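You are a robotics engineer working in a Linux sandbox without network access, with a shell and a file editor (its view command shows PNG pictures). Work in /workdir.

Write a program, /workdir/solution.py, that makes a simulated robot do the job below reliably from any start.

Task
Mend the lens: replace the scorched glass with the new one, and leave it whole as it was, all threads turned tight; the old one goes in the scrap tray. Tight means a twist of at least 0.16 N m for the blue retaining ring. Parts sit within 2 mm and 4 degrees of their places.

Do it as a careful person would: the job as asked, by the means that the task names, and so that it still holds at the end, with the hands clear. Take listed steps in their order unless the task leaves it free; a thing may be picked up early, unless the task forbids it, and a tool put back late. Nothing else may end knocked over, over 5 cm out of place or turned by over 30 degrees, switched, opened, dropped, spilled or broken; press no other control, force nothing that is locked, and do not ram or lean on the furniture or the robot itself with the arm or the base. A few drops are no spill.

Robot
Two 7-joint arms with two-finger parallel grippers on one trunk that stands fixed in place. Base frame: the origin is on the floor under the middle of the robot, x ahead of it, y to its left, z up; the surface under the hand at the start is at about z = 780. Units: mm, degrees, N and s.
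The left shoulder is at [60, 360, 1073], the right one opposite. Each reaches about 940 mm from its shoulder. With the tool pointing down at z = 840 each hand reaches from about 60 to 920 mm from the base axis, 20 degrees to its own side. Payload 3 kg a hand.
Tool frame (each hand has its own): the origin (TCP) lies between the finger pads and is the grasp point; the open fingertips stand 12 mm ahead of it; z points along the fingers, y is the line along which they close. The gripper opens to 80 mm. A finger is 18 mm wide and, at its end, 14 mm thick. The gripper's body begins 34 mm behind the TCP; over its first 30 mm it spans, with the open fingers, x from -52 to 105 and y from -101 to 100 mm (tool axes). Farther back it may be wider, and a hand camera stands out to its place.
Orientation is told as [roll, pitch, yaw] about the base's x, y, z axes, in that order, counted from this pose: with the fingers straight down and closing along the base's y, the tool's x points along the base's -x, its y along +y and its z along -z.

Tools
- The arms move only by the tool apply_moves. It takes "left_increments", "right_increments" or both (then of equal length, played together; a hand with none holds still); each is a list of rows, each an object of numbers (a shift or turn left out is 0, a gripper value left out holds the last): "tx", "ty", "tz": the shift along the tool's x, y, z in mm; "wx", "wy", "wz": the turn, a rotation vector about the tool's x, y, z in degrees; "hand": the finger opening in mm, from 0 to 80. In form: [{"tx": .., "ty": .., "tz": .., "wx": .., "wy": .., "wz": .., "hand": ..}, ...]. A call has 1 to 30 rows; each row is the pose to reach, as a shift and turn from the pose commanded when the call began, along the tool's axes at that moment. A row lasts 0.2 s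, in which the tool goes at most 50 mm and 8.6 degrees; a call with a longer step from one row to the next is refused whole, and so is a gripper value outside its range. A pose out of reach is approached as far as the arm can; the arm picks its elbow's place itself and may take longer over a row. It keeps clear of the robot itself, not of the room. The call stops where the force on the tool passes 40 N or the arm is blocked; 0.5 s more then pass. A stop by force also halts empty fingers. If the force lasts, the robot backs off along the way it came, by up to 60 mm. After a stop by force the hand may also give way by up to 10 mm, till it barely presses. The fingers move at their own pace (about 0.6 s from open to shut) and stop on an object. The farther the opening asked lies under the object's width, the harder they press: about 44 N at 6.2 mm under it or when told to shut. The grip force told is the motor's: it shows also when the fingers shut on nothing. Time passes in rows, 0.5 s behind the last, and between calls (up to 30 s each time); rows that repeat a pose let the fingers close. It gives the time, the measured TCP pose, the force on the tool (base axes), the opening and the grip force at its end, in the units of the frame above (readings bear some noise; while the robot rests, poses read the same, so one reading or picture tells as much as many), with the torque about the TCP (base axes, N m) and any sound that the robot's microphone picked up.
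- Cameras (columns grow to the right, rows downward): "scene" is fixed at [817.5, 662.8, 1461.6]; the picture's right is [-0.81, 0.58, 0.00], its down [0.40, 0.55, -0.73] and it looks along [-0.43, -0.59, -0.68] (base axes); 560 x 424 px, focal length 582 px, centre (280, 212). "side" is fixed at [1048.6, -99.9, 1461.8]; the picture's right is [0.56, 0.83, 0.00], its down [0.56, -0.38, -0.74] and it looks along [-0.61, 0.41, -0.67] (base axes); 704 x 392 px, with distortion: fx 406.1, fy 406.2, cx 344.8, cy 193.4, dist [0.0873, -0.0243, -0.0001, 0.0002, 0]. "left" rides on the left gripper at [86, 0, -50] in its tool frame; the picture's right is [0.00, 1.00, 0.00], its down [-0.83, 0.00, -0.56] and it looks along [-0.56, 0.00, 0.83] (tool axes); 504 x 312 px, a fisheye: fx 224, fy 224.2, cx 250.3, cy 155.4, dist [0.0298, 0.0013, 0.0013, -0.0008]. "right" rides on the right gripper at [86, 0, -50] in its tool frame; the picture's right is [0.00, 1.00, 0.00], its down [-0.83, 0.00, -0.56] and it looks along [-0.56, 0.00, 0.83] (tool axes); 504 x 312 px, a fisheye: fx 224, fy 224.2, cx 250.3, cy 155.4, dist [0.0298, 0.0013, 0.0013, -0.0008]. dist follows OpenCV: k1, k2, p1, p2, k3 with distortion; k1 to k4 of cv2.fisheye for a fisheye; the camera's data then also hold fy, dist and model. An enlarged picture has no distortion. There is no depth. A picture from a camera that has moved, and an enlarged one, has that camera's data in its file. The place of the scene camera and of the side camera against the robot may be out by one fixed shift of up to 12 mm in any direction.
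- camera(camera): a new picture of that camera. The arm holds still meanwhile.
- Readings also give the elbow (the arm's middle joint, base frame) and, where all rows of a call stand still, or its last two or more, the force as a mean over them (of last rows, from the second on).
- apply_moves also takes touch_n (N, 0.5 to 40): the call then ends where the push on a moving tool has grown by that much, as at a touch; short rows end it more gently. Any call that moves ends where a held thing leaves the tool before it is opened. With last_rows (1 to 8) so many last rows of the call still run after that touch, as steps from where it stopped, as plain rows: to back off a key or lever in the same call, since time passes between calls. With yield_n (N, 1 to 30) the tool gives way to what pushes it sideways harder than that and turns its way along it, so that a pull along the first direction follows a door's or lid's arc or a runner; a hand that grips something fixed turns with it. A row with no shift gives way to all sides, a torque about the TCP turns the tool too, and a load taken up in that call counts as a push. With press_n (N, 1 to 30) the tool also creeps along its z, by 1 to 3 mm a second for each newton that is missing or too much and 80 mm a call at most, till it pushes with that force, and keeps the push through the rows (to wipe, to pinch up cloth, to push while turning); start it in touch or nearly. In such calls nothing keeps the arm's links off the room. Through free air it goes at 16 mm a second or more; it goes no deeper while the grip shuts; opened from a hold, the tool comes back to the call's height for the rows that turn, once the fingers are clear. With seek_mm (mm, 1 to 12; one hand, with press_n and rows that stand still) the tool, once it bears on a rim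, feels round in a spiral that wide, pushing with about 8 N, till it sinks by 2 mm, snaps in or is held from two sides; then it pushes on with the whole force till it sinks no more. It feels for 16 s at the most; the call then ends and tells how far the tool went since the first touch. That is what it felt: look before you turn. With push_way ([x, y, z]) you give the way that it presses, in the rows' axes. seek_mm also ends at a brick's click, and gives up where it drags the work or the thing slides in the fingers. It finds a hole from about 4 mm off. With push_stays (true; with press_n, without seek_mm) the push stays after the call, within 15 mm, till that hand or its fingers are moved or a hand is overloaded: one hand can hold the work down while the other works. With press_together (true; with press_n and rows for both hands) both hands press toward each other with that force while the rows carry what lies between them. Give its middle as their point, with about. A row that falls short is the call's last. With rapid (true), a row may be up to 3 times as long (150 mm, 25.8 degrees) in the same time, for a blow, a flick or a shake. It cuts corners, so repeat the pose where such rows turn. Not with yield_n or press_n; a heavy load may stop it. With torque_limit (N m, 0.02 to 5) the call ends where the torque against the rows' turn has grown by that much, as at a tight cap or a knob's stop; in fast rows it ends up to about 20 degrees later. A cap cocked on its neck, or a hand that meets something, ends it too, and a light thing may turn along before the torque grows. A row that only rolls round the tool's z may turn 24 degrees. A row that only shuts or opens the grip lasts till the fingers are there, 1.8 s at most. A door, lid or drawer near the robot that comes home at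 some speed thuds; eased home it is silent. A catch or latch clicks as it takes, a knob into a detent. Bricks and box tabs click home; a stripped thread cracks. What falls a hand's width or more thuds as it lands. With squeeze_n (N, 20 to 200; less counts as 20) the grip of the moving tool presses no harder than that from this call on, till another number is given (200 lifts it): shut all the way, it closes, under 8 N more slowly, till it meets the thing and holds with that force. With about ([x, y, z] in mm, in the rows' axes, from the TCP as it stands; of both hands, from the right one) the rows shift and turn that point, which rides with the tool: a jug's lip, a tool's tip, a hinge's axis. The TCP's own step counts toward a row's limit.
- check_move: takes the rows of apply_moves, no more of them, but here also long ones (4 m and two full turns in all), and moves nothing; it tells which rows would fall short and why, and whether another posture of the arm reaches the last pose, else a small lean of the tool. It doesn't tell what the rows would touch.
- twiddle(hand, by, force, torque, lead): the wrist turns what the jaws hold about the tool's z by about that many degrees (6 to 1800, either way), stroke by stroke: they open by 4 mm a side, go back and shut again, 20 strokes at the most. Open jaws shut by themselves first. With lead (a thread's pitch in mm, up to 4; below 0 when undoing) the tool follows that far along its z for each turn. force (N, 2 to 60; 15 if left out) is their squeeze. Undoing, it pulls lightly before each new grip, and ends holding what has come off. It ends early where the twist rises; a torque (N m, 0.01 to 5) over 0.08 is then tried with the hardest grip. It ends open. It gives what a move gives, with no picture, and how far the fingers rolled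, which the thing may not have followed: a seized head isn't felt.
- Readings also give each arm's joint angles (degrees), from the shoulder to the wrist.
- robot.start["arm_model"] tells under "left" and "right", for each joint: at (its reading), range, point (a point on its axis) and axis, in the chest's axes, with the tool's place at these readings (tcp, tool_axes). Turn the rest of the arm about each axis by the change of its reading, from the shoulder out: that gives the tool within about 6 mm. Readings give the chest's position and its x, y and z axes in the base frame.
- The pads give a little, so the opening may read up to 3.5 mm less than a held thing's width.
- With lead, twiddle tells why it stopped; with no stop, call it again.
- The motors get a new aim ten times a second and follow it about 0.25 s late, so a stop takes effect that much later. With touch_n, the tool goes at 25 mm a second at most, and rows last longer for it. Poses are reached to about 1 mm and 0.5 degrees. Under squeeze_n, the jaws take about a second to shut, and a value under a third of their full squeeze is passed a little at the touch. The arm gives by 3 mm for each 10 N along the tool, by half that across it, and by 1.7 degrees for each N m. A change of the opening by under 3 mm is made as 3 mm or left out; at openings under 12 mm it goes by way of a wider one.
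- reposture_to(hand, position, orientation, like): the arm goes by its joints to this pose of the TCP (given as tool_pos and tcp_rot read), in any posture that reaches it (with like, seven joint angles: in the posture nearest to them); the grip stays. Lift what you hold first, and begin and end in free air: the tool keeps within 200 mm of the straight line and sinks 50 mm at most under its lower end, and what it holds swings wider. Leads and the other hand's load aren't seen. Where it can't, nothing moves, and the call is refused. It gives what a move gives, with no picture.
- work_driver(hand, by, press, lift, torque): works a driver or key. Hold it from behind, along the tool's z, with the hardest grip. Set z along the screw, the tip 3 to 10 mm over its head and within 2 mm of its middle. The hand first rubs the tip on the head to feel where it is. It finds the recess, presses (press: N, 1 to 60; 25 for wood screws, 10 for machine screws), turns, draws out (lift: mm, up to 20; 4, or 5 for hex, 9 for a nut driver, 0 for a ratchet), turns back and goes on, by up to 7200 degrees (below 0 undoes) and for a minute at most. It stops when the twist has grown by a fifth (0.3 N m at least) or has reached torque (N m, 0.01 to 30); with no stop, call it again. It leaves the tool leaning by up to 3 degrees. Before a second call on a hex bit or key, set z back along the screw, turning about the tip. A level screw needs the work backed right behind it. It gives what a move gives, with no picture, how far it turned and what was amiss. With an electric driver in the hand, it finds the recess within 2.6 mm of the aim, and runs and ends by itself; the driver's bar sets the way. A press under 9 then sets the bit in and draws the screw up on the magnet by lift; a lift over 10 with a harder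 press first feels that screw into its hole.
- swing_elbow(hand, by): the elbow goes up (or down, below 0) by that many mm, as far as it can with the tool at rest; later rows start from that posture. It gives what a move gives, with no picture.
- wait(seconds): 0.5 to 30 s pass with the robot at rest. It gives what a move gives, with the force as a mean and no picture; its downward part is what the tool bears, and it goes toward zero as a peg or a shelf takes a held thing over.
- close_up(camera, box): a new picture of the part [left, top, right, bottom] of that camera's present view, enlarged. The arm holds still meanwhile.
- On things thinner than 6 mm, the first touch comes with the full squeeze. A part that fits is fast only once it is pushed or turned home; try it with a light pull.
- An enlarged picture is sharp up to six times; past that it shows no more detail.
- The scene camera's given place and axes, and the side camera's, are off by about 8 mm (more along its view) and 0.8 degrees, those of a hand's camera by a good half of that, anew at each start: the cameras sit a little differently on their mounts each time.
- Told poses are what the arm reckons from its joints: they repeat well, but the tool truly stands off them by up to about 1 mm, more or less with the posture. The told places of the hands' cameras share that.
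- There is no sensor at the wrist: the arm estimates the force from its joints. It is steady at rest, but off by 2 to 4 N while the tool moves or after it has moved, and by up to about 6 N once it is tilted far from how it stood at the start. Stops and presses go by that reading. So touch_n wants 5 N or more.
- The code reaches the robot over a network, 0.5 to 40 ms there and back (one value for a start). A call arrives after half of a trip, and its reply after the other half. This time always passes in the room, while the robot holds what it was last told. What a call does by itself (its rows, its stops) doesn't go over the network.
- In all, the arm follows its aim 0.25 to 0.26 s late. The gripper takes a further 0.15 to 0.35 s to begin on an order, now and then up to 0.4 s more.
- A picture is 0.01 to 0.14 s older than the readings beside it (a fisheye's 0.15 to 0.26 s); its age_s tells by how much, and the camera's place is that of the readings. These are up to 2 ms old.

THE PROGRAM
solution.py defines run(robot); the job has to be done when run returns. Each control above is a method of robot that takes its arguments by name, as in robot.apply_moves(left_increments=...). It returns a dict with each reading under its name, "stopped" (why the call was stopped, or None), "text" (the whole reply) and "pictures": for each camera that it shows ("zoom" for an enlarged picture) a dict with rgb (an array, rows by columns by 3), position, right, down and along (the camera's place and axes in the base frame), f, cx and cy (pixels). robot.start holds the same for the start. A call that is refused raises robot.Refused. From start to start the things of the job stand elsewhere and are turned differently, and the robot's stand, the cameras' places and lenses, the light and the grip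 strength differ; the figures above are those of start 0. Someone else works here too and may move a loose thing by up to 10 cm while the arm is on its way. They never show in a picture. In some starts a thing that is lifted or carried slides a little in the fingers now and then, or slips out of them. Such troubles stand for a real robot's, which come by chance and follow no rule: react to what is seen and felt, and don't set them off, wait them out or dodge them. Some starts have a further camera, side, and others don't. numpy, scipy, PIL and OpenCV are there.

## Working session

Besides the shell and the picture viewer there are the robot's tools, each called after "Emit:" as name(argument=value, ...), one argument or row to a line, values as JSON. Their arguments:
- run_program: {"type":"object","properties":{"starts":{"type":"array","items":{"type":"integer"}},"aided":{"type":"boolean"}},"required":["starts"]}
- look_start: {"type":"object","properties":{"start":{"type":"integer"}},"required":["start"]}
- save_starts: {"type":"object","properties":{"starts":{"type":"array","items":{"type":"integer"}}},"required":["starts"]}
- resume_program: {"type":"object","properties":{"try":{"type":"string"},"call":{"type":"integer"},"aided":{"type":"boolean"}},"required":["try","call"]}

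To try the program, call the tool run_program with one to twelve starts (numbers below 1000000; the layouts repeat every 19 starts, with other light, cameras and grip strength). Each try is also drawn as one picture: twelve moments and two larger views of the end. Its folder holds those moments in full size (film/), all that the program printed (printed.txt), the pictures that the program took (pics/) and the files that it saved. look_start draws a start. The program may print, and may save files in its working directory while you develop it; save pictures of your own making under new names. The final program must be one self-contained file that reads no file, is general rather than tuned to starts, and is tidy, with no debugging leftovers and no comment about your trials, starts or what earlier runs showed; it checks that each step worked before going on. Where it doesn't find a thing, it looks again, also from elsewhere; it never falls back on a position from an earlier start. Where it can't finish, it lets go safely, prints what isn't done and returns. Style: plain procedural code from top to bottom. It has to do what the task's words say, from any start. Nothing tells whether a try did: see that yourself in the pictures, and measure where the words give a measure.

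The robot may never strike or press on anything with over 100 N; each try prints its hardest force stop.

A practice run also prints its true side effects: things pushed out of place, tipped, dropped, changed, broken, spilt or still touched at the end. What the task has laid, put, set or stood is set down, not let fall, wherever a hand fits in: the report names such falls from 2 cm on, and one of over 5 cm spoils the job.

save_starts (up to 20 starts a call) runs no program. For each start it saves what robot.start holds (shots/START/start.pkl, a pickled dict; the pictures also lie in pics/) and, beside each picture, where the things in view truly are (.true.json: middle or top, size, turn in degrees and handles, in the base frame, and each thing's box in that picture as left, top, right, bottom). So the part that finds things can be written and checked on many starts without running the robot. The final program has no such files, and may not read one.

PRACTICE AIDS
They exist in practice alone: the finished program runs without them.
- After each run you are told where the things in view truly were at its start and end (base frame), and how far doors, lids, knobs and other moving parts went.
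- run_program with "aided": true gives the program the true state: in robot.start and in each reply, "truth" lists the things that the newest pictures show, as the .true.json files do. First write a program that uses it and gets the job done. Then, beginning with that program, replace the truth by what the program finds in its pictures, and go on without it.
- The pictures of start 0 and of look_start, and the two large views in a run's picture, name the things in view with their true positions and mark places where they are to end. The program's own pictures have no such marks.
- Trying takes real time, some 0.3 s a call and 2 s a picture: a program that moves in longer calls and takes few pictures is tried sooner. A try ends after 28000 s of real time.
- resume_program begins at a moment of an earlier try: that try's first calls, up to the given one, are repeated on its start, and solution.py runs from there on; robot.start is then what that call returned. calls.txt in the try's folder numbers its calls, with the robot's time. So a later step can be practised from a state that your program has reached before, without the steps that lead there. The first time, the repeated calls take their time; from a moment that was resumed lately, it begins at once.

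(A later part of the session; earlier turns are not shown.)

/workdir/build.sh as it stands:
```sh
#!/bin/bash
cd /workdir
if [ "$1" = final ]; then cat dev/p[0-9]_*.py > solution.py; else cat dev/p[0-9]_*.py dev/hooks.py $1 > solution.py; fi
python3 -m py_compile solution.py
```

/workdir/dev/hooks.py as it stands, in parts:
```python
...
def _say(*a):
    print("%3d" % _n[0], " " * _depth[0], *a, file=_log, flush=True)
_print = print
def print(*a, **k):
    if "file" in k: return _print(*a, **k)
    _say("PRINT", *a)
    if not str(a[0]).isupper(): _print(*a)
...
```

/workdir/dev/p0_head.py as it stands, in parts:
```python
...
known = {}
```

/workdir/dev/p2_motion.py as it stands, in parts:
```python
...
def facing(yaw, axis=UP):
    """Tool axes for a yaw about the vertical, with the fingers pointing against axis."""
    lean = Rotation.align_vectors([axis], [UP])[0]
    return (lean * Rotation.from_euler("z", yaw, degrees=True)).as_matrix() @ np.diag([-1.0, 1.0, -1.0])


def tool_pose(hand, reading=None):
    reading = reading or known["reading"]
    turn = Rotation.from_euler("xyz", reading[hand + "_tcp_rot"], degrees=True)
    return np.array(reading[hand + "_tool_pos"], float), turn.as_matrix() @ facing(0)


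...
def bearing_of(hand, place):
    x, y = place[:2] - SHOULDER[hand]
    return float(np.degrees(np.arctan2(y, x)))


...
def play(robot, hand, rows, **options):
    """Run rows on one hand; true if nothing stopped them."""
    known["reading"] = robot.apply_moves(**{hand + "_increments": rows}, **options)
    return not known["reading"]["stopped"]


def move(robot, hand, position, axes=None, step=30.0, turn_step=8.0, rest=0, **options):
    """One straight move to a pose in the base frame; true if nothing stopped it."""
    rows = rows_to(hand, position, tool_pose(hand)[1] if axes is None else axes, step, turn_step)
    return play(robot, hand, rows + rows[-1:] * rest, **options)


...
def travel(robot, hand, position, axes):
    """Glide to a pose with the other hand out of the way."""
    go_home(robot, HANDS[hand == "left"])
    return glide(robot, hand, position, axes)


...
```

View /tmp/m.png

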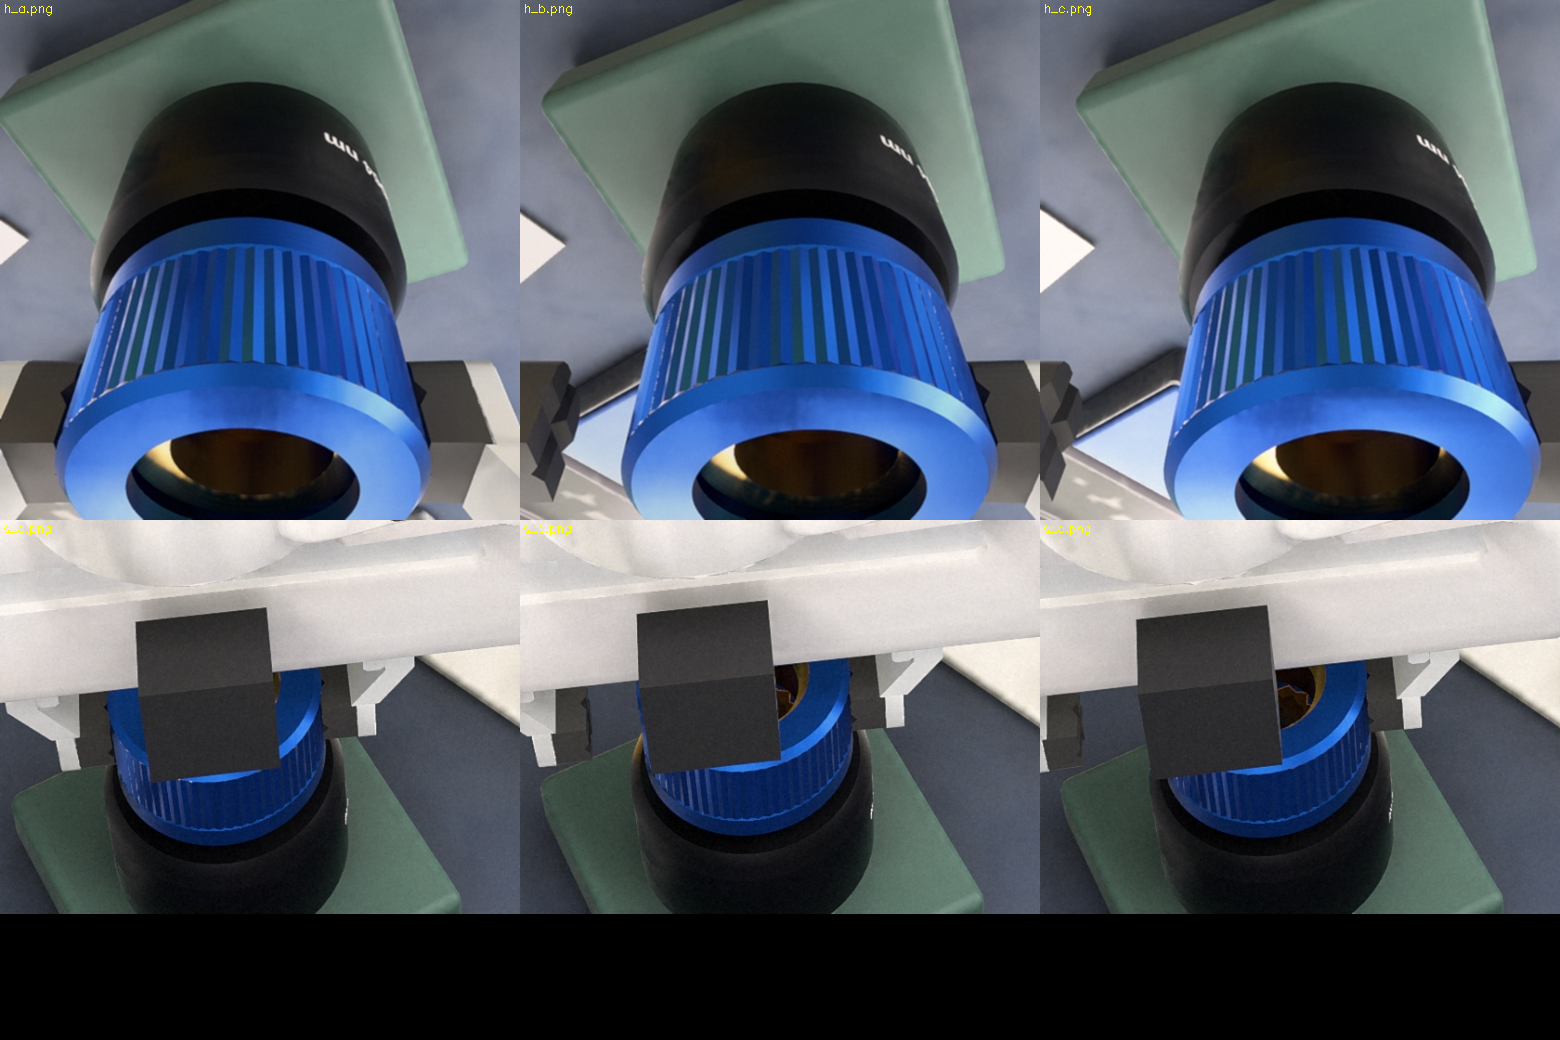

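```bash
cd /workdir && awk '/> unscrew/,/< unscrew/' runs/012_start8/log.txt | cut -c1-130 | head -38
```

```text
 54    > unscrew left
 55     . apply l  t75 [778.2, 146.0, 868.8] [-0.1, 0.0, 48.4] F [0.2, -0.2, 1.3] Mz 0.04 gap 57.6 28.3  
 56     . apply l {'touch_n': 8} t76 [778.2, 146.0, 868.8] [-0.1, 0.0, 48.4] F [-0.6, 0.1, 1.3] Mz 0.08 gap 57.6 28.2 stopped in r
 57     . apply l  t78 [779.1, 146.6, 868.5] [-0.1, 0.0, 48.4] F [1.1, 0.5, 1.4] Mz -0.02 gap 74.6 0.0  
 58     . apply l  t82 [778.1, 145.6, 869.5] [-0.1, 0.2, -81.8] F [0.8, 0.4, 1.1] Mz 0.02 gap 74.6 0.1  
 59     . apply l  t83 [777.6, 145.4, 869.6] [-0.2, 0.2, -81.8] F [1.5, 0.2, 1.4] Mz -0.05 gap 57.9 27.9  
 60     . apply l  t88 [777.7, 145.4, 870.0] [-0.2, 0.2, 48.5] F [-4.2, 2.6, 2.4] Mz 0.01 gap 57.9 28.0  
 61     . apply l {'touch_n': 8} t90 [777.7, 145.4, 870.0] [-0.3, 0.2, 48.4] F [0.5, 1.3, 1.5] Mz 0.05 gap 57.9 27.9 stopped in ro
 62     . apply l  t91 [779.0, 144.9, 869.9] [-0.3, 0.2, 48.4] F [0.7, 0.4, 0.6] Mz -0.03 gap 73.9 0.0  
 63     . apply l  t95 [778.5, 145.3, 869.5] [0.2, 0.4, -81.5] F [0.8, -0.1, 0.9] Mz -0.04 gap 73.9 0.2  
 64     . apply l  t97 [777.4, 144.8, 869.6] [0.1, 0.3, -81.6] F [-2.8, -0.7, 2.3] Mz -0.06 gap 57.6 27.8  
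 65     . apply l  t101 [777.9, 145.4, 870.0] [0.1, 0.2, 48.3] F [-5.5, 1.5, 2.0] Mz -0.19 gap 57.6 27.6  
 66     . apply l {'touch_n': 8} t103 [777.9, 145.4, 870.0] [0.1, 0.2, 48.3] F [-2.8, -0.3, 1.1] Mz -0.17 gap 57.6 28.2 stopped in
 67     . apply l  t105 [781.0, 141.8, 870.0] [0.1, 0.1, 48.3] F [7.7, -7.4, -1.1] Mz 0.05 gap 71.4 0.1  
 68     . apply l  t109 [772.8, 144.4, 870.4] [-0.1, 0.0, -81.5] F [-11.7, -4.1, 2.6] Mz -0.2 gap 71.0 0.2  
 69     . apply l  t111 [777.3, 145.9, 869.7] [0.0, -0.2, -81.6] F [4.5, -6.4, 0.5] Mz -0.05 gap 57.6 27.8  
 70     . apply l  t115 [777.5, 146.7, 870.1] [-0.1, -0.2, 48.5] F [0.8, -2.9, 2.2] Mz -0.06 gap 57.6 28.0  
 71     . apply l {'touch_n': 8} t117 [777.5, 146.7, 870.1] [-0.1, -0.2, 48.4] F [-0.4, -2.8, 2.2] Mz -0.06 gap 57.6 27.7 stopped 
 72     . apply l  t118 [780.0, 144.7, 870.1] [-0.2, -0.1, 48.5] F [9.5, -7.7, -3.2] Mz -0.05 gap 71.4 0.1  
 73     . apply l  t123 [774.5, 152.1, 870.4] [-0.3, 0.4, -81.5] F [-11.2, 6.9, -0.2] Mz -0.03 gap 71.7 0.0  
 74     . apply l  t125 [777.7, 151.9, 869.6] [-0.1, 0.1, -81.6] F [-0.5, 4.6, 0.8] Mz 0.03 gap 57.6 27.4  
 75     . apply l  t129 [777.3, 146.1, 870.1] [-0.1, 0.0, 48.5] F [-2.8, 6.8, -0.4] Mz -0.16 gap 57.6 27.8  
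 76     . apply l {'touch_n': 8} t131 [777.1, 145.9, 870.1] [-0.1, 0.0, 48.6] F [-0.4, 0.0, 1.3] Mz -0.09 gap 57.6 28.0 stopped in
 77     . apply l  t132 [778.1, 144.1, 870.0] [-0.1, -0.1, 48.5] F [4.9, -3.6, -2.0] Mz -0.05 gap 72.3 0.0  
 78     . apply l  t137 [774.7, 149.7, 870.7] [-0.1, 0.1, -81.3] F [-9.7, 7.4, 0.5] Mz -0.08 gap 71.7 0.0  
 79     . apply l  t138 [777.8, 149.7, 869.7] [0.0, 0.2, -81.4] F [1.5, 5.4, 1.7] Mz -0.07 gap 57.0 27.8  
 80     . apply l  t142 [776.0, 147.1, 870.2] [0.1, 0.2, 48.3] F [-9.4, 8.6, 1.8] Mz 0.14 gap 57.3 28.0  
 81     . apply l {'touch_n': 8} t144 [777.2, 144.8, 870.2] [0.0, 0.1, 48.3] F [2.6, 1.9, 1.6] Mz -0.07 gap 57.3 27.8 stopped in r
 82     . apply l  t150 [777.3, 144.7, 870.2] [0.0, 0.1, 48.3] F [1.8, 4.2, 1.0] Mz -0.07 gap 57.3 0.0  
 83     . apply l  t154 [774.9, 144.3, 870.9] [-0.3, 0.1, -81.6] F [-10.8, 5.1, 1.3] Mz -0.06 gap 72.3 0.1  
 84     . apply l  t156 [778.5, 145.0, 869.8] [-0.1, -0.2, -81.9] F [1.2, 3.3, 1.3] Mz -0.12 gap 57.6 28.1  
 85     . apply l  t161 [778.9, 146.7, 870.0] [-0.2, -0.2, 48.4] F [4.0, 4.4, -1.1] Mz 0.07 gap 57.6 27.9  
 86     . apply l {'touch_n': 8} t163 [775.8, 144.5, 870.0] [-0.2, -0.2, 48.3] F [-4.9, 1.3, 2.4] Mz -0.01 gap 57.6 28.4 stopped i
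 87     . apply l  t165 [776.7, 142.1, 870.0] [-0.2, -0.2, 48.2] F [6.7, -4.1, -0.7] Mz -0.06 gap 72.6 0.0  
 88     . apply l  t169 [776.1, 144.8, 871.2] [-0.3, 0.1, -81.6] F [-8.8, -1.2, 0.2] Mz 0.07 gap 71.7 0.1  
 89     . apply l  t171 [776.8, 145.8, 869.8] [-0.1, 0.1, -81.4] F [-6.1, -1.0, 0.8] Mz 0.13 gap 57.6 28.1  
 90     . apply l  t175 [778.8, 148.3, 870.4] [0.2, 0.3, 48.0] F [-7.5, 6.6, -0.5] Mz -0.04 gap 57.6 28.0  
 91     . apply l {'touch_n': 8} t177 [778.0, 148.2, 869.9] [0.0, 0.1, 48.1] F [1.5, 1.3, 1.2] Mz -0.02 gap 57.6 28.0 stopped in r
```

```bash
cd /workdir && cat > dev/e6.py <<'E'

def run(robot):
    known.update(reading=robot.start)
    h = "left"
    def do(tag, rows, **k):
        play(robot, h, rows, **k)
        r = known["reading"]
        _print(tag, "t%.0f" % r["time"], r[h + "_tool_pos"], r[h + "_tcp_rot"], "F", r[h + "_contact_force"], r[h + "_moment"], r[h + "_finger_gap"], r[h+"_gripper_force"], (r["stopped"] or "")[:30])
    do("open", [{"hand": 74.}] * 2)
    for k in range(4):
        do("down", [{"tz": 1}, {"tz": 2}, {"tz": 2}])
    do("close", [{"hand": 0.}] * 2)
    do("open", [{"hand": 74.}] * 2)
    do("x+", [{"tx": 1.5}, {"tx": 3}, {"tx": 3}])
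    do("x-", [{"tx": -3}, {"tx": -6}, {"tx": -6}])
    do("x0", [{"tx": 1.5}, {"tx": 3}, {"tx": 3}])
E
./build.sh dev/e6.py
```

```text
(no output)
```

Emit:
resume_program(
  try="012_start7",
  call=91,
)

```text
start 7: the program ran to its end; ended at 182 s after 10 calls; force stops 0; side effects: lens nut is still touched; picture: runs/014_start7/film.png
truly, at the start (base frame, mm): lens barrel middle [637.0, 223.0, 817.0], turned -105.0 degrees; new glass middle [509.0, 263.0, 792.0], turned -153.0 degrees; brass pressure ring middle [636.0, 223.0, 866.0], turned -105.0 degrees; blue retaining ring middle [637.0, 223.0, 861.0], turned -105.0 degrees; scorched glass middle [636.0, 223.0, 856.0], turned -105.0 degrees; lens scrap top [616.0, 48.0, 784.0], turned -62.0 degrees; scrap tray middle [616.0, 48.0, 792.0], turned -62.0 degrees; white optics pad middle [501.0, 214.0, 782.0], turned -85.0 degrees; white lot card middle [755.0, 140.0, 781.0], turned -87.0 degrees; blue reset button middle [738.0, 469.0, 826.0], slid to -0.0 (shut 0.0, open 2.0); grade dial middle [735.0, 528.0, 834.0], turned to -45.0 degrees (shut -45.0, open 45.0); enamel mug middle [860.0, -220.0, 910.0], turned 110.0 degrees; keyboard drawer middle [559.0, 430.0, 650.0], slid to 0.0 (shut 0.0, open 240.0); extractor switch middle [735.0, 592.0, 834.0], turned to 40.0 degrees (shut -40.0, open 40.0)
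truly, at the end (base frame, mm): lens barrel middle [629.0, 225.0, 817.0], turned -107.0 degrees; new glass middle [509.0, 263.0, 792.0], turned -153.0 degrees; brass pressure ring middle [628.0, 225.0, 866.0], turned -107.0 degrees; blue retaining ring middle [629.0, 225.0, 864.0], turned 150.0 degrees; scorched glass middle [628.0, 225.0, 856.0], turned -107.0 degrees; lens scrap top [616.0, 48.0, 784.0], turned -62.0 degrees; white optics pad middle [501.0, 214.0, 782.0], turned -85.0 degrees; white lot card middle [755.0, 140.0, 781.0], turned -87.0 degrees; ink pad middle [800.0, 310.0, 788.0], turned -90.0 degrees; scrap tray middle [616.0, 48.0, 792.0], turned -62.0 degrees; blue reset button middle [738.0, 469.0, 826.0], slid to -0.0 (shut 0.0, open 2.0); rubber stamp middle [830.0, 409.0, 819.0], turned -90.0 degrees; keyboard drawer middle [559.0, 430.0, 650.0], slid to 0.0 (shut 0.0, open 240.0); dark piston middle [953.0, 220.0, 822.0], turned -15.0 degrees; grade dial middle [735.0, 528.0, 834.0], turned to -45.0 degrees (shut -45.0, open 45.0); dark piston middle [953.0, 118.0, 822.0], turned 60.0 degrees
truly, parts that move: blue reset button slides from 0 (shut) to 2 (open) mm: -0 at the start, -0 to -0 on the way, -0 at the end; grade dial turns from -45 (shut) to 45 (open) degrees: -45 at the start, -45 to -45 on the way, -45 at the end; keyboard drawer slides from 0 (shut) to 240 (open) mm: 0 at the start, 0 to 0 on the way, 0 at the end; extractor switch turns from -40 (shut) to 40 (open) degrees: 40 at the start, 40 to 40 on the way, 40 at the end
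open t170 [638.0, 217.1, 871.9] [0.0, -0.3, 51.6] F [7.5, -11.1, -4.5] [0.09, 0.28, 0.01] 71.4 0.0 
down t171 [638.0, 217.2, 871.8] [0.0, -0.3, 51.7] F [8.6, -10.2, -1.9] [0.12, 0.39, 0.04] 71.4 0.0 
down t172 [638.5, 217.0, 871.6] [0.2, -0.2, 51.7] F [8.5, -10.3, 1.5] [0.16, 0.52, 0.03] 71.4 0.0 
down t173 [638.7, 217.3, 871.2] [0.3, -0.2, 51.7] F [8.1, -10.9, 5.6] [0.19, 0.68, 0.04] 71.0 0.1 
down t174 [638.9, 217.2, 871.2] [0.5, -0.2, 51.7] F [6.9, -10.1, 9.4] [0.23, 0.79, 0.08] 71.8 0.1 
close t177 [633.2, 221.5, 871.4] [0.4, -0.1, 51.5] F [-12.6, -0.5, 15.6] [0.37, 0.47, 0.03] 57.4 20.5 
open t178 [635.0, 219.0, 871.4] [0.5, -0.1, 51.4] F [4.4, -7.1, -1.8] [0.12, 0.15, 0.05] 72.5 0.0 
x+ t180 [635.5, 218.5, 871.3] [0.6, -0.1, 51.5] F [1.5, -1.9, 11.2] [0.3, 0.55, 0.04] 73.6 0.0 
x- t181 [635.6, 218.3, 871.1] [0.7, -0.1, 51.3] F [-8.4, -10.7, 12.6] [0.35, 0.54, 0.14] 74.4 0.6 
x0 t182 [635.7, 218.3, 871.1] [0.7, -0.1, 51.4] F [-4.9, -5.3, 12.3] [0.33, 0.55, 0.08] 74.4 0.4
```

```bash
cd /workdir && head -c 700 $(ls shots/7/*/*scene.true.json shots/7/*scene.true.json 2>/dev/null | head -1); cat > dev/e7.py <<'E'

def run(robot):
    known.update(reading=robot.start, mount={}, place={}, held=None, stack=[])
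    h = "left"
    ring = np.array([t for t in robot.start["truth"] if t["name"] == "blue retaining ring"][0]["middle"], float)
    table = [((697,294), 22, 1, 60), ((734,122), 22, 0, 60), ((771,82), 14, 1, 60), ((654,57), 14, 0, 60), ((637,223), 22, 1, 60), ((777,145), 22, 0, 60), ((714,152), 27, 1, 60), ((635,111), 18, 1, 60)]
    _, depth, pull, squeeze = min(table, key=lambda t: np.linalg.norm(ring[:2] - t[0]))
    _print("depth", depth, "pull", pull)
    def do(tag, rows, **k):
        play(robot, h, rows, **k)
        r = known["reading"]
        _say(tag, "t%.0f" % r["time"], r[h + "_tool_pos"], r[h + "_tcp_rot"], "F", r[h + "_contact_force"], r[h + "_moment"], r[h + "_finger_gap"], r[h+"_gripper_force"], (r["stopped"] or "")[:30])
        return r
    def stuck():
        r = known["reading"]
        return np.hypot(*r[h + "_contact_force"][:2]) > 6 or r[h + "_finger_gap"] < 72.6
    def roll(by, rise=0):
        n = int(np.ceil(abs(by) / 16))
        return [{"wz": by * k / n, "tz": -rise * k / n} for k in range(1, n + 1)]
    b = bearing_of(h, ring)
    travel(robot, h, np.r_[ring[:2], 930], facing(b))
    move(robot, h, np.r_[ring[:2], 900], facing(b), 10, rest=1)
    z = 878 - depth + 12
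    move(robot, h, np.r_[ring[:2], z], facing(b), 5, rest=1)
    count = 0
    events = []
    turned = 0
    way = 1
    S = 47
    for i in range(110):
        if turned + S > 950: way = -1
        if turned - S < 100: way = 1
        do("close", [{"hand": 0.}] * 2, squeeze_n=squeeze)
        do("turn", roll(-way * S, way * S / 240))
        turned += way * S
        if pull:
            do("pull", [{"tz": -k} for k in range(1, 9)], touch_n=8)
        do("open", [{"hand": 74.}] * 2)
        count += 1
        if stuck():
            how = None
            for name, rows, opts in [("again", [], {}), ("pitch", [{"wy": 2}, {"wy": 0}, {"wy": -2}, {"wy": 0}], {}), ("tilt", [{"wx": 1.5}, {"wx": 0}, {"wx": -1.5}, {"wx": 0}], {}), ("press", [{"tz": k} for k in (2, 4, 6, 8, 8, 4, 0)], {}), ("jerk", [{"wz": 24}, {"wz": 0}, {"wz": -24}, {"wz": 0}], {}), ("again2", [], {})]:
                do("close", [{"hand": 0.}] * 2)
                if rows: do(name, rows + rows[-1:])
                do("open", [{"hand": 74.}] * 2)
                if not stuck():
                    how = name
                    break
            events.append((i, way, turned, how))
            if how is None: break
        dz = tool_pose(h)[0][2] - (z + turned / 240)
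        do("back", roll(way * S, -np.clip(dz, -1, 1) * 0.5))
    _print("grips", count, events)
E
./build.sh dev/e7.py
```

```text
{"time_s": 0.0, "things": [{"name": "lens barrel", "centre": [637.0, 223.0, 817.0], "size": [100.0, 100.0, 74.0], "yaw": -105.0, "tilt": 0, "foot_top_z": [780.0, 854.0], "box": [164, 342, 267, 424]}, {"name": "new glass", "centre": [509.0, 263.0, 792.0], "size": [42.0, 42.0, 16.0], "yaw": -153.0, "tilt": 11, "foot_top_z": [779.0, 805.0], "box": [288, 325, 320, 357]}, {"name": "brass pressure ring", "centre": [636.0, 223.0, 866.0], "size": [42.0, 42.0, 15.0], "yaw": -105.0, "tilt": 0, "foot_top_z": [859.0, 874.0], "box": [195, 332, 225, 355]}, {"name": "blue retaining ring", "centre": [637.0, 223.0, 861.0], "size": [58.0, 58.0, 34.0], "yaw": -105.0, "tilt": 0, "foot_top_z": [844.0, 878.0], "b
```

```bash
cd /workdir && sed -i 's/\[0\]\["middle"\]/[0]["centre"]/' dev/e7.py && python3 - <<'E'
s=open('/workdir/dev/e7.py').read()
s=s.replace('''for t in robot.start["truth"] if''','''for t in (robot.start["truth"]["things"] if isinstance(robot.start["truth"], dict) else robot.start["truth"]) if''')
open('/workdir/dev/e7.py','w').write(s)
E
./build.sh dev/e7.py; grep -n "truth" dev_v1/*.py runs/00[2-5]*/solution.py | head
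```

```text
dev_v1/base.py:27:def truth(r,name):
dev_v1/base.py:28:    for o in r['truth']:
dev_v1/base.py:52:        o=truth(r,n)
dev_v1/e1.py:3:    print(type(r['truth']), r['truth'])
dev_v1/e1.py:4:    B=np.array(truth(r,'lens barrel')['centre']); N=np.array(truth(r,'new glass')['centre'])
dev_v1/e2.py:4:        o=truth(r,n)
dev_v1/e2.py:10:    B=np.array(truth(r,'lens barrel')['centre']); N=np.array(truth(r,'new glass')['centre'])
dev_v1/e4.py:22:    B=np.array(truth(r,'lens barrel')['centre']); B[2]=878
runs/002_start1/solution.py:27:def truth(r,name):
runs/002_start1/solution.py:28:    for o in r['truth']:
```

Emit:
run_program(
  starts=[0,1,3,5,7,8,9,18],
  aided=true,
)

```text
start 0: the program ran to its end; ended at 787 s after 555 calls; force stops 0; side effects: none; picture: runs/015_start0/film.png
truly, at the start (base frame, mm): lens barrel middle [697.0, 294.0, 817.0], turned -85.0 degrees; new glass middle [587.0, 269.0, 793.0], turned 157.0 degrees; brass pressure ring middle [697.0, 294.0, 866.0], turned -85.0 degrees; blue retaining ring middle [697.0, 294.0, 861.0], turned -85.0 degrees; scorched glass middle [697.0, 294.0, 856.0], turned -85.0 degrees; lens scrap top [631.0, 47.0, 784.0], turned 54.0 degrees; scrap tray middle [631.0, 47.0, 792.0], turned 54.0 degrees; white lot card middle [805.0, 140.0, 781.0], turned -87.0 degrees; white optics pad middle [557.0, 292.0, 782.0], turned -72.0 degrees; enamel mug middle [910.0, -220.0, 910.0], turned 110.0 degrees
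truly, at the end (base frame, mm): lens barrel middle [696.0, 294.0, 817.0], turned -87.0 degrees; new glass middle [587.0, 269.0, 793.0], turned 157.0 degrees; brass pressure ring middle [696.0, 293.0, 866.0], turned -87.0 degrees; blue retaining ring middle [696.0, 294.0, 862.0], turned -60.0 degrees; scorched glass middle [696.0, 293.0, 856.0], turned -87.0 degrees; lens scrap top [631.0, 47.0, 784.0], turned 54.0 degrees; ink pad middle [850.0, 310.0, 788.0], turned -90.0 degrees; white optics pad middle [557.0, 292.0, 782.0], turned -72.0 degrees; blue reset button middle [788.0, 469.0, 826.0], slid to -0.0 (shut 0.0, open 2.0); white lot card middle [805.0, 140.0, 781.0], turned -87.0 degrees; rubber stamp middle [880.0, 409.0, 819.0], turned -90.0 degrees; grade dial middle [785.0, 528.0, 834.0], turned to -45.0 degrees (shut -45.0, open 45.0); scrap tray middle [631.0, 47.0, 792.0], turned 54.0 degrees; keyboard drawer middle [608.0, 430.0, 650.0], slid to 0.0 (shut 0.0, open 240.0); small cleaning brush middle [890.0, 500.0, 797.0], turned -90.0 degrees; dark piston middle [1003.0, 322.0, 822.0], turned -90.0 degrees
truly, parts that move: blue reset button slides from 0 (shut) to 2 (open) mm: -0 at the start, -0 to -0 on the way, -0 at the end; grade dial turns from -45 (shut) to 45 (open) degrees: -45 at the start, -45 to -45 on the way, -45 at the end; keyboard drawer slides from 0 (shut) to 240 (open) mm: 0 at the start, 0 to 0 on the way, 0 at the end; extractor switch turns from -40 (shut) to 40 (open) degrees: 40 at the start, 40 to 40 on the way, 40 at the end
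depth 22 pull 1
grips 110 []

start 1: the program ran to its end; ended at 317 s after 228 calls; force stops 1, the hardest at 40 N; side effects: lens nut is still touched; picture: runs/015_start1/film.png
truly, at the start (base frame, mm): lens barrel middle [734.0, 122.0, 817.0], turned -101.0 degrees; new glass middle [766.0, 273.0, 788.0], turned 125.0 degrees; brass pressure ring middle [734.0, 122.0, 866.0], turned -101.0 degrees; blue retaining ring middle [734.0, 122.0, 861.0], turned -101.0 degrees; scorched glass middle [734.0, 122.0, 856.0], turned -101.0 degrees; lens scrap top [600.0, 94.0, 784.0], turned -108.0 degrees; white optics pad middle [615.0, 215.0, 782.0], turned -90.0 degrees; scrap tray middle [600.0, 94.0, 792.0], turned -108.0 degrees; blue reset button middle [838.0, 419.0, 826.0], slid to -0.0 (shut 0.0, open 2.0); grade dial middle [835.0, 478.0, 834.0], turned to -45.0 degrees (shut -45.0, open 45.0); extractor switch middle [835.0, 543.0, 834.0], turned to 40.0 degrees (shut -40.0, open 40.0); keyboard drawer middle [658.0, 380.0, 650.0], slid to 0.0 (shut 0.0, open 240.0)
truly, at the end (base frame, mm): lens barrel middle [736.0, 121.0, 817.0], turned -106.0 degrees; new glass middle [766.0, 273.0, 788.0], turned 125.0 degrees; brass pressure ring middle [735.0, 120.0, 867.0], turned -107.0 degrees; blue retaining ring middle [737.0, 120.0, 864.0], turned 28.0 degrees; scorched glass middle [736.0, 121.0, 856.0], turned -107.0 degrees; lens scrap top [600.0, 94.0, 784.0], turned -108.0 degrees; white lot card middle [855.0, 90.0, 781.0], turned -87.0 degrees; scrap tray middle [600.0, 94.0, 792.0], turned -108.0 degrees; white optics pad middle [615.0, 215.0, 782.0], turned -90.0 degrees; ink pad middle [900.0, 260.0, 788.0],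 turned -90.0 degrees; rubber stamp middle [930.0, 359.0, 819.0], turned -90.0 degrees; blue reset button middle [838.0, 419.0, 826.0], slid to -0.0 (shut 0.0, open 2.0); dark piston middle [1053.0, 170.0, 822.0], turned -15.0 degrees; dark piston middle [1053.0, 68.0, 822.0], turned 60.0 degrees; keyboard drawer middle [658.0, 380.0, 650.0], slid to 0.0 (shut 0.0, open 240.0); dark piston middle [1053.0, 272.0, 822.0], turned -90.0 degrees
truly, parts that move: blue reset button slides from 0 (shut) to 2 (open) mm: -0 at the start, -0 to -0 on the way, -0 at the end; grade dial turns from -45 (shut) to 45 (open) degrees: -45 at the start, -45 to -45 on the way, -45 at the end; extractor switch turns from -40 (shut) to 40 (open) degrees: 40 at the start, 40 to 40 on the way, 40 at the end; keyboard drawer slides from 0 (shut) to 240 (open) mm: 0 at the start, 0 to 0 on the way, 0 at the end
depth 22 pull 0
grips 52 [(51, 1, 846, None)]

start 3: the program ran to its end; ended at 786 s after 555 calls; force stops 0; side effects: none; picture: runs/015_start3/film.png
truly, at the start (base frame, mm): lens barrel middle [771.0, 82.0, 817.0], turned -100.0 degrees; new glass middle [771.0, 298.0, 791.0], turned 102.0 degrees; brass pressure ring middle [771.0, 82.0, 866.0], turned -100.0 degrees; blue retaining ring middle [771.0, 82.0, 861.0], turned -100.0 degrees; scorched glass middle [771.0, 82.0, 856.0], turned -100.0 degrees; lens scrap top [710.0, -70.0, 784.0], turned -90.0 degrees; scrap tray middle [710.0, -70.0, 792.0], turned -90.0 degrees; white optics pad middle [781.0, 247.0, 782.0], turned -113.0 degrees
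truly, at the end (base frame, mm): lens barrel middle [771.0, 82.0, 817.0], turned -100.0 degrees; new glass middle [771.0, 298.0, 791.0], turned 102.0 degrees; brass pressure ring middle [771.0, 83.0, 866.0], turned -100.0 degrees; blue retaining ring middle [771.0, 82.0, 862.0], turned -80.0 degrees; scorched glass middle [771.0, 83.0, 856.0], turned -100.0 degrees; lens scrap top [710.0, -70.0, 784.0], turned -90.0 degrees; scrap tray middle [710.0, -70.0, 792.0], turned -90.0 degrees; white optics pad middle [781.0, 247.0, 782.0], turned -113.0 degrees; white lot card middle [955.0, 90.0, 781.0], turned -87.0 degrees; ink pad middle [1000.0, 260.0, 788.0], turned -90.0 degrees; keyboard drawer middle [758.0, 380.0, 650.0], slid to 0.0 (shut 0.0, open 240.0); blue reset button middle [938.0, 419.0, 826.0], slid to -0.0 (shut 0.0, open 2.0); dark piston middle [1153.0, 68.0, 822.0], turned 60.0 degrees; rubber stamp middle [1030.0, 359.0, 819.0], turned -90.0 degrees; dark piston middle [1153.0, 170.0, 822.0], turned -15.0 degrees; dark piston middle [1153.0, 272.0, 822.0], turned -90.0 degrees
truly, parts that move: blue reset button slides from 0 (shut) to 2 (open) mm: -0 at the start, -0 to -0 on the way, -0 at the end; keyboard drawer slides from 0 (shut) to 240 (open) mm: 0 at the start, 0 to 0 on the way, 0 at the end
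depth 14 pull 1
grips 110 []

start 5: the program ran to its end; ended at 604 s after 445 calls; force stops 0; side effects: none; picture: runs/015_start5/film.png
truly, at the start (base frame, mm): lens barrel middle [654.0, 57.0, 817.0], turned -95.0 degrees; new glass middle [547.0, 70.0, 788.0], turned 138.0 degrees; brass pressure ring middle [654.0, 57.0, 866.0], turned -95.0 degrees; blue retaining ring middle [654.0, 57.0, 861.0], turned -95.0 degrees; scorched glass middle [654.0, 57.0, 856.0], turned -95.0 degrees; lens scrap top [610.0, -120.0, 784.0], turned -90.0 degrees; white optics pad middle [615.0, 165.0, 782.0], turned -90.0 degrees; blue reset button middle [838.0, 369.0, 826.0], slid to -0.0 (shut 0.0, open 2.0); scrap tray middle [610.0, -120.0, 792.0], turned -90.0 degrees; grade dial middle [835.0, 428.0, 834.0], turned to -45.0 degrees (shut -45.0, open 45.0); extractor switch middle [835.0, 492.0, 834.0], turned to 40.0 degrees (shut -40.0, open 40.0); ink pad middle [900.0, 210.0, 788.0], turned -90.0 degrees; rubber stamp middle [930.0, 309.0, 819.0], turned -90.0 degrees
truly, at the end (base frame, mm): lens barrel middle [654.0, 57.0, 817.0], turned -95.0 degrees; new glass middle [547.0, 70.0, 788.0], turned 138.0 degrees; brass pressure ring middle [654.0, 55.0, 866.0], turned -95.0 degrees; blue retaining ring middle [654.0, 57.0, 862.0], turned -69.0 degrees; scorched glass middle [654.0, 56.0, 856.0], turned -95.0 degrees; lens scrap top [610.0, -120.0, 784.0], turned -90.0 degrees; white optics pad middle [615.0, 165.0, 782.0], turned -90.0 degrees; scrap tray middle [610.0, -120.0, 792.0], turned -90.0 degrees; white lot card middle [855.0, 40.0, 781.0], turned -87.0 degrees; ink pad middle [900.0, 210.0, 788.0], turned -90.0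 degrees; keyboard drawer middle [658.0, 330.0, 650.0], slid to 0.0 (shut 0.0, open 240.0); blue reset button middle [838.0, 369.0, 826.0], slid to -0.0 (shut 0.0, open 2.0); rubber stamp middle [930.0, 309.0, 819.0], turned -90.0 degrees; dark piston middle [1053.0, 18.0, 822.0], turned 60.0 degrees; dark piston middle [1053.0, 120.0, 822.0], turned -15.0 degrees; grade dial middle [835.0, 428.0, 834.0], turned to -45.0 degrees (shut -45.0, open 45.0)
truly, parts that move: blue reset button slides from 0 (shut) to 2 (open) mm: -0 at the start, -0 to -0 on the way, -0 at the end; grade dial turns from -45 (shut) to 45 (open) degrees: -45 at the start, -45 to -45 on the way, -45 at the end; extractor switch turns from -40 (shut) to 40 (open) degrees: 40 at the start, 40 to 40 on the way, 40 at the end; keyboard drawer slides from 0 (shut) to 240 (open) mm: 0 at the start, 0 to 0 on the way, 0 at the end
depth 14 pull 0
grips 110 []

start 7: the program ran to its end; ended at 61 s after 35 calls; force stops 0; side effects: lens nut is still touched; picture: runs/015_start7/film.png
truly, at the start (base frame, mm): lens barrel middle [637.0, 223.0, 817.0], turned -105.0 degrees; new glass middle [509.0, 263.0, 792.0], turned -153.0 degrees; brass pressure ring middle [636.0, 223.0, 866.0], turned -105.0 degrees; blue retaining ring middle [637.0, 223.0, 861.0], turned -105.0 degrees; scorched glass middle [636.0, 223.0, 856.0], turned -105.0 degrees; lens scrap top [616.0, 48.0, 784.0], turned -62.0 degrees; scrap tray middle [616.0, 48.0, 792.0], turned -62.0 degrees; white optics pad middle [501.0, 214.0, 782.0], turned -85.0 degrees; white lot card middle [755.0, 140.0, 781.0], turned -87.0 degrees; blue reset button middle [738.0, 469.0, 826.0], slid to -0.0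 (shut 0.0, open 2.0); grade dial middle [735.0, 528.0, 834.0], turned to -45.0 degrees (shut -45.0, open 45.0); enamel mug middle [860.0, -220.0, 910.0], turned 110.0 degrees; keyboard drawer middle [559.0, 430.0, 650.0], slid to 0.0 (shut 0.0, open 240.0); extractor switch middle [735.0, 592.0, 834.0], turned to 40.0 degrees (shut -40.0, open 40.0)
truly, at the end (base frame, mm): lens barrel middle [627.0, 229.0, 817.0], turned -98.0 degrees; new glass middle [509.0, 263.0, 792.0], turned -153.0 degrees; brass pressure ring middle [628.0, 230.0, 866.0], turned -98.0 degrees; blue retaining ring middle [627.0, 229.0, 862.0], turned 38.0 degrees; scorched glass middle [628.0, 229.0, 856.0], turned -98.0 degrees; lens scrap top [616.0, 48.0, 784.0], turned -62.0 degrees; white optics pad middle [501.0, 214.0, 782.0], turned -85.0 degrees; white lot card middle [755.0, 140.0, 781.0], turned -87.0 degrees; ink pad middle [800.0, 310.0, 788.0], turned -90.0 degrees; scrap tray middle [616.0, 48.0, 792.0], turned -62.0 degrees; blue reset button middle [738.0, 469.0, 826.0], slid to -0.0 (shut 0.0, open 2.0); rubber stamp middle [830.0, 409.0, 819.0], turned -90.0 degrees; keyboard drawer middle [559.0, 430.0, 650.0], slid to 0.0 (shut 0.0, open 240.0); grade dial middle [735.0, 528.0, 834.0], turned to -45.0 degrees (shut -45.0, open 45.0); dark piston middle [953.0, 220.0, 822.0], turned -15.0 degrees; dark piston middle [953.0, 322.0, 822.0], turned -90.0 degrees
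truly, parts that move: blue reset button slides from 0 (shut) to 2 (open) mm: -0 at the start, -0 to -0 on the way, -0 at the end; grade dial turns from -45 (shut) to 45 (open) degrees: -45 at the start, -45 to -45 on the way, -45 at the end; keyboard drawer slides from 0 (shut) to 240 (open) mm: 0 at the start, 0 to 0 on the way, 0 at the end; extractor switch turns from -40 (shut) to 40 (open) degrees: 40 at the start, 40 to 40 on the way, 40 at the end
depth 22 pull 1
grips 3 [(2, 1, 141, None)]

start 8: the program ran to its end; ended at 542 s after 372 calls; force stops 0; side effects: lens nut is still touched; picture: runs/015_start8/film.png
truly, at the start (base frame, mm): lens barrel middle [777.0, 145.0, 817.0], turned -91.0 degrees; new glass middle [595.0, 223.0, 788.0], turned 21.0 degrees; brass pressure ring middle [777.0, 145.0, 866.0], turned -91.0 degrees; blue retaining ring middle [777.0, 145.0, 861.0], turned -91.0 degrees; scorched glass middle [777.0, 145.0, 856.0], turned -91.0 degrees; lens scrap top [646.0, 112.0, 784.0], turned -103.0 degrees; white optics pad middle [665.0, 265.0, 782.0], turned -90.0 degrees; scrap tray middle [646.0, 112.0, 792.0], turned -103.0 degrees
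truly, at the end (base frame, mm): lens barrel middle [769.0, 155.0, 817.0], turned -88.0 degrees; new glass middle [595.0, 223.0, 788.0], turned 21.0 degrees; brass pressure ring middle [770.0, 156.0, 866.0], turned -88.0 degrees; blue retaining ring middle [769.0, 155.0, 864.0], turned 110.0 degrees; scorched glass middle [770.0, 155.0, 856.0], turned -88.0 degrees; lens scrap top [646.0, 112.0, 784.0], turned -103.0 degrees; white lot card middle [905.0, 140.0, 781.0], turned -87.0 degrees; scrap tray middle [646.0, 112.0, 792.0], turned -103.0 degrees; white optics pad middle [665.0, 265.0, 782.0], turned -90.0 degrees; ink pad middle [950.0, 310.0, 788.0], turned -90.0 degrees; gauge plunger middle [1025.0, -10.0, 802.0], slid to -0.0 (shut 0.0, open 10.0); gauge needle middle [1046.0, -10.0, 903.0], turned to -0.0 degrees (shut 0.0, open 342.0); dark piston middle [1103.0, 118.0, 822.0], turned 60.0 degrees; rubber stamp middle [980.0, 409.0, 819.0], turned -90.0 degrees; dark piston middle [1103.0, 220.0, 822.0], turned -15.0 degrees; blue reset button middle [888.0, 469.0, 826.0], slid to -0.0 (shut 0.0, open 2.0)
truly, parts that move: gauge needle turns from 0 (shut) to 342 (open) degrees: -0 at the start, -0 to -0 on the way, -0 at the end; gauge plunger slides from 0 (shut) to 10 (open) mm: -0 at the start, -0 to -0 on the way, -0 at the end; blue reset button slides from 0 (shut) to 2 (open) mm: -0 at the start, -0 to -0 on the way, -0 at the end
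depth 22 pull 0
grips 88 [(87, 1, 940, None)]

start 9: the program ran to its end; ended at 777 s after 555 calls; force stops 0; side effects: none; picture: runs/015_start9/film.png
truly, at the start (base frame, mm): lens barrel middle [714.0, 152.0, 817.0], turned -92.0 degrees; new glass middle [816.0, 185.0, 788.0], turned 80.0 degrees; brass pressure ring middle [714.0, 152.0, 866.0], turned -92.0 degrees; blue retaining ring middle [714.0, 152.0, 861.0], turned -92.0 degrees; scorched glass middle [714.0, 152.0, 856.0], turned -92.0 degrees; lens scrap top [710.0, -20.0, 784.0], turned -90.0 degrees; scrap tray middle [710.0, -20.0, 792.0], turned -90.0 degrees; white optics pad middle [715.0, 265.0, 782.0], turned -90.0 degrees
truly, at the end (base frame, mm): lens barrel middle [715.0, 154.0, 817.0], turned -92.0 degrees; new glass middle [816.0, 185.0, 788.0], turned 80.0 degrees; brass pressure ring middle [715.0, 156.0, 866.0], turned -92.0 degrees; blue retaining ring middle [715.0, 154.0, 862.0], turned -62.0 degrees; scorched glass middle [715.0, 155.0, 856.0], turned -92.0 degrees; lens scrap top [710.0, -20.0, 784.0], turned -90.0 degrees; white optics pad middle [715.0, 265.0, 782.0], turned -90.0 degrees; scrap tray middle [710.0, -20.0, 792.0], turned -90.0 degrees; white lot card middle [955.0, 140.0, 781.0], turned -87.0 degrees; ink pad middle [1000.0, 310.0, 788.0], turned -90.0 degrees; keyboard drawer middle [759.0, 430.0, 650.0], slid to 0.0 (shut 0.0, open 240.0); blue reset button middle [938.0, 469.0, 826.0], slid to -0.0 (shut 0.0, open 2.0); rubber stamp middle [1030.0, 409.0, 819.0], turned -90.0 degrees; grade dial middle [935.0, 528.0, 834.0], turned to -45.0 degrees (shut -45.0, open 45.0); dark piston middle [1153.0, 118.0, 822.0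], turned 60.0 degrees; dark piston middle [1153.0, 220.0, 822.0], turned -15.0 degrees
truly, parts that move: keyboard drawer slides from 0 (shut) to 240 (open) mm: 0 at the start, 0 to 0 on the way, 0 at the end; blue reset button slides from 0 (shut) to 2 (open) mm: -0 at the start, -0 to -0 on the way, -0 at the end; grade dial turns from -45 (shut) to 45 (open) degrees: -45 at the start, -45 to -45 on the way, -45 at the end
depth 27 pull 1
grips 110 []

start 18: the program ran to its end; ended at 776 s after 555 calls; force stops 0; side effects: none; picture: runs/015_start18/film.png
truly, at the start (base frame, mm): lens barrel middle [635.0, 111.0, 817.0], turned -90.0 degrees; new glass middle [464.0, 143.0, 791.0], turned 45.0 degrees; brass pressure ring middle [635.0, 111.0, 866.0], turned -90.0 degrees; blue retaining ring middle [635.0, 111.0, 861.0], turned -90.0 degrees; scorched glass middle [635.0, 111.0, 856.0], turned -90.0 degrees; lens scrap top [510.0, -120.0, 784.0], turned -90.0 degrees; white optics pad middle [512.0, 191.0, 782.0], turned -96.0 degrees; scrap tray middle [510.0, -120.0, 792.0], turned -90.0 degrees; blue reset button middle [738.0, 369.0, 826.0], slid to -0.0 (shut 0.0, open 2.0); grade dial middle [735.0, 428.0, 834.0], turned to -45.0 degrees (shut -45.0, open 45.0); extractor switch middle [735.0, 492.0, 834.0], turned to 40.0 degrees (shut -40.0, open 40.0); white lot card middle [755.0, 40.0, 781.0], turned -87.0 degrees; enamel mug middle [860.0, -320.0, 910.0], turned 110.0 degrees; rubber stamp middle [830.0, 309.0, 819.0], turned -90.0 degrees; ink pad middle [800.0, 210.0, 788.0], turned -90.0 degrees; keyboard drawer middle [558.0, 330.0, 650.0], slid to 0.0 (shut 0.0, open 240.0)
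truly, at the end (base frame, mm): lens barrel middle [635.0, 110.0, 817.0], turned -93.0 degrees; new glass middle [464.0, 143.0, 791.0], turned 45.0 degrees; brass pressure ring middle [635.0, 109.0, 866.0], turned -93.0 degrees; blue retaining ring middle [635.0, 110.0, 862.0], turned -55.0 degrees; scorched glass middle [635.0, 110.0, 856.0], turned -93.0 degrees; lens scrap top [510.0, -120.0, 784.0], turned -90.0 degrees; white lot card middle [755.0, 40.0, 781.0], turned -87.0 degrees; white optics pad middle [512.0, 191.0, 782.0], turned -96.0 degrees; ink pad middle [800.0, 210.0, 788.0], turned -90.0 degrees; scrap tray middle [510.0, -120.0, 792.0], turned -90.0 degrees; blue reset button middle [738.0, 369.0, 826.0], slid to -0.0 (shut 0.0, open 2.0); rubber stamp middle [830.0, 309.0, 819.0], turned -90.0 degrees; dark piston middle [953.0, 120.0, 822.0], turned -15.0 degrees; keyboard drawer middle [558.0, 330.0, 650.0], slid to 0.0 (shut 0.0, open 240.0); grade dial middle [735.0, 428.0, 834.0], turned to -45.0 degrees (shut -45.0, open 45.0); dark piston middle [953.0, 222.0, 822.0], turned -90.0 degrees
truly, parts that move: blue reset button slides from 0 (shut) to 2 (open) mm: -0 at the start, -0 to -0 on the way, -0 at the end; grade dial turns from -45 (shut) to 45 (open) degrees: -45 at the start, -45 to -45 on the way, -45 at the end; extractor switch turns from -40 (shut) to 40 (open) degrees: 40 at the start, 40 to 40 on the way, 40 at the end; keyboard drawer slides from 0 (shut) to 240 (open) mm: 0 at the start, 0 to 0 on the way, 0 at the end
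depth 18 pull 1
grips 110 []
```

```bash
cd /workdir; for s in 1 7 8; do echo == $s; grep -E '^ *[0-9]+ +(close|turn|pull|open|back|again|pitch|tilt|press|jerk)' runs/015_start$s/log.txt | tail -21 | head -8 | cut -c1-150; done; for s in 0 3 5 9 18; do echo == $s; grep -E '^ *[0-9]+ +(turn)' runs/015_start$s/log.txt | python3 -c "
import sys,re,numpy as np
L=[[float(x) for x in re.findall(r'-?\d+\.\d+',l)] for l in sys.stdin]
A=np.array([l[:14] for l in L])
print('z',A[:,2].min(),A[:,2].max(),'Flat max',np.hypot(A[:,6],A[:,7]).max().round(1),'Fz',A[:,8].min(),A[:,8].max(),'gap',A[:,12].min(),A[:,12].max(),'grip',A[:,13].mean().round(0), 'xy drift', (A[-1,:2]-A[0,:2]).round(1))
"; done
```

```text
== 1
  0  open t286 [733.8, 121.3, 871.2] [0.0, -0.1, 27.7] F [0.0, -0.9, 0.4] [0.05, -0.11, -0.05] 73.9 0.0 
  0  back t287 [733.3, 121.5, 871.4] [0.0, 0.2, -19.8] F [-0.4, 1.2, 0.0] [-0.02, -0.07, 0.17] 73.9 0.0 
  0  close t289 [733.8, 122.4, 871.3] [0.0, 0.2, -19.4] F [-2.7, 2.6, 3.1] [-0.02, -0.07, 0.12] 57.6 30.3 
  0  turn t290 [733.7, 121.7, 871.6] [0.0, 0.2, 27.6] F [-0.5, 2.4, 2.4] [-0.24, -0.02, 0.01] 57.6 30.3 
  0  open t292 [732.3, 126.9, 871.8] [-0.3, 0.2, 27.8] F [-8.8, 10.7, 5.9] [-0.18, -0.15, 0.04] 71.3 0.1 
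  0  close t294 [734.1, 121.2, 871.3] [-0.5, 0.0, 27.5] F [1.3, -0.2, 0.6] [-0.46, -0.21, 0.1] 57.6 30.0 
  0  open t295 [732.1, 127.1, 871.6] [-0.3, 0.2, 27.7] F [-9.4, 10.9, 3.9] [-0.24, -0.32, 0.21] 71.3 0.1 
  0  close t297 [734.1, 121.0, 871.3] [-0.5, 0.1, 27.7] F [2.3, 1.6, 1.4] [-0.7, -0.23, 0.04] 57.6 29.4 
== 7
  0  back t26 [637.0, 223.3, 869.0] [0.3, 0.1, -13.6] F [-1.0, -1.9, -1.6] [0.16, -0.01, 0.03] 74.0 0.1 
  0  close t28 [636.4, 220.6, 869.2] [0.3, 0.1, -13.5] F [-2.9, -5.3, -1.4] [0.08, -0.02, 0.08] 57.4 20.8 
  0  turn t29 [636.5, 221.1, 869.3] [0.3, 0.0, 33.7] F [1.8, -3.0, -0.8] [0.1, 0.33, 0.06] 57.4 21.1 
  0  pull t30 [636.5, 221.1, 869.3] [0.3, 0.0, 33.7] F [1.7, -3.5, -0.9] [0.09, 0.31, 0.06] 57.4 21.4 stopped in row 6 (left hand): 
  0  open t32 [638.2, 217.6, 869.5] [0.4, -0.1, 33.5] F [6.2, -11.1, -2.6] [0.12, 0.28, 0.12] 71.4 0.1 
  0  close t34 [635.4, 222.2, 869.0] [0.8, 0.1, 33.4] F [-2.5, -3.9, -0.4] [0.35, 0.27, 0.09] 57.4 21.1 
  0  open t36 [637.1, 217.3, 868.9] [0.9, -0.1, 33.2] F [6.5, -11.7, -4.2] [0.23, 0.18, 0.13] 71.4 0.0 
  0  close t38 [633.6, 222.7, 868.8] [1.1, 0.0, 33.6] F [-7.3, 0.5, 1.4] [0.14, -0.09, 0.11] 57.4 20.9 
== 8
  0  open t508 [776.7, 138.2, 871.4] [0.5, 0.1, 30.2] F [4.6, -3.7, -1.1] [-0.09, 0.22, -0.15] 72.6 0.0 
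  0  back t509 [776.1, 141.5, 871.2] [0.5, 0.2, -16.7] F [-3.0, -6.6, 1.8] [0.21, -0.24, 0.05] 72.3 0.0 
  0  close t511 [778.4, 148.9, 871.4] [0.4, 0.1, -16.4] F [2.9, 7.2, 2.0] [0.1, 0.09, -0.05] 56.6 27.9 
  0  turn t512 [778.4, 150.3, 871.5] [0.4, 0.1, 30.8] F [2.3, 9.3, 2.0] [0.13, 0.19, -0.07] 56.6 28.6 
  0  open t514 [778.5, 147.5, 871.4] [0.4, 0.1, 30.7] F [4.8, -4.7, 0.2] [0.04, 0.12, -0.11] 72.6 0.1 
  0  close t516 [776.7, 152.9, 871.2] [0.7, 0.2, 30.8] F [-6.1, 5.4, 3.4] [0.23, 0.16, -0.15] 56.6 27.9 
  0  open t517 [777.2, 149.6, 871.4] [0.6, 0.2, 30.7] F [5.4, -6.0, 0.2] [0.17, 0.1, 0.01] 72.6 0.0 
  0  close t519 [775.0, 155.8, 871.4] [0.9, 0.2, 30.8] F [-8.8, 7.0, 4.6] [-0.05, -0.22, -0.08] 57.0 28.1 
== 0
z 867.9 876.8 Flat max 7.1 Fz -1.0 5.1 gap 56.6 58.0 grip 44.0 xy drift [-0.9  0.8]
== 3
z 876.1 880.5 Flat max 4.9 Fz -2.9 2.4 gap 56.5 57.6 grip 33.0 xy drift [0.2 0.2]
== 5
z 875.7 880.1 Flat max 5.2 Fz -3.3 2.4 gap 56.6 57.7 grip 27.0 xy drift [-0.1 -0.5]
== 9
z 863.0 867.8 Flat max 6.5 Fz -1.3 3.9 gap 56.9 58.0 grip 23.0 xy drift [0.5 1.6]
== 18
z 872.2 876.9 Flat max 6.5 Fz -0.1 5.3 gap 56.5 58.0 grip 45.0 xy drift [-0.3 -0.8]
```

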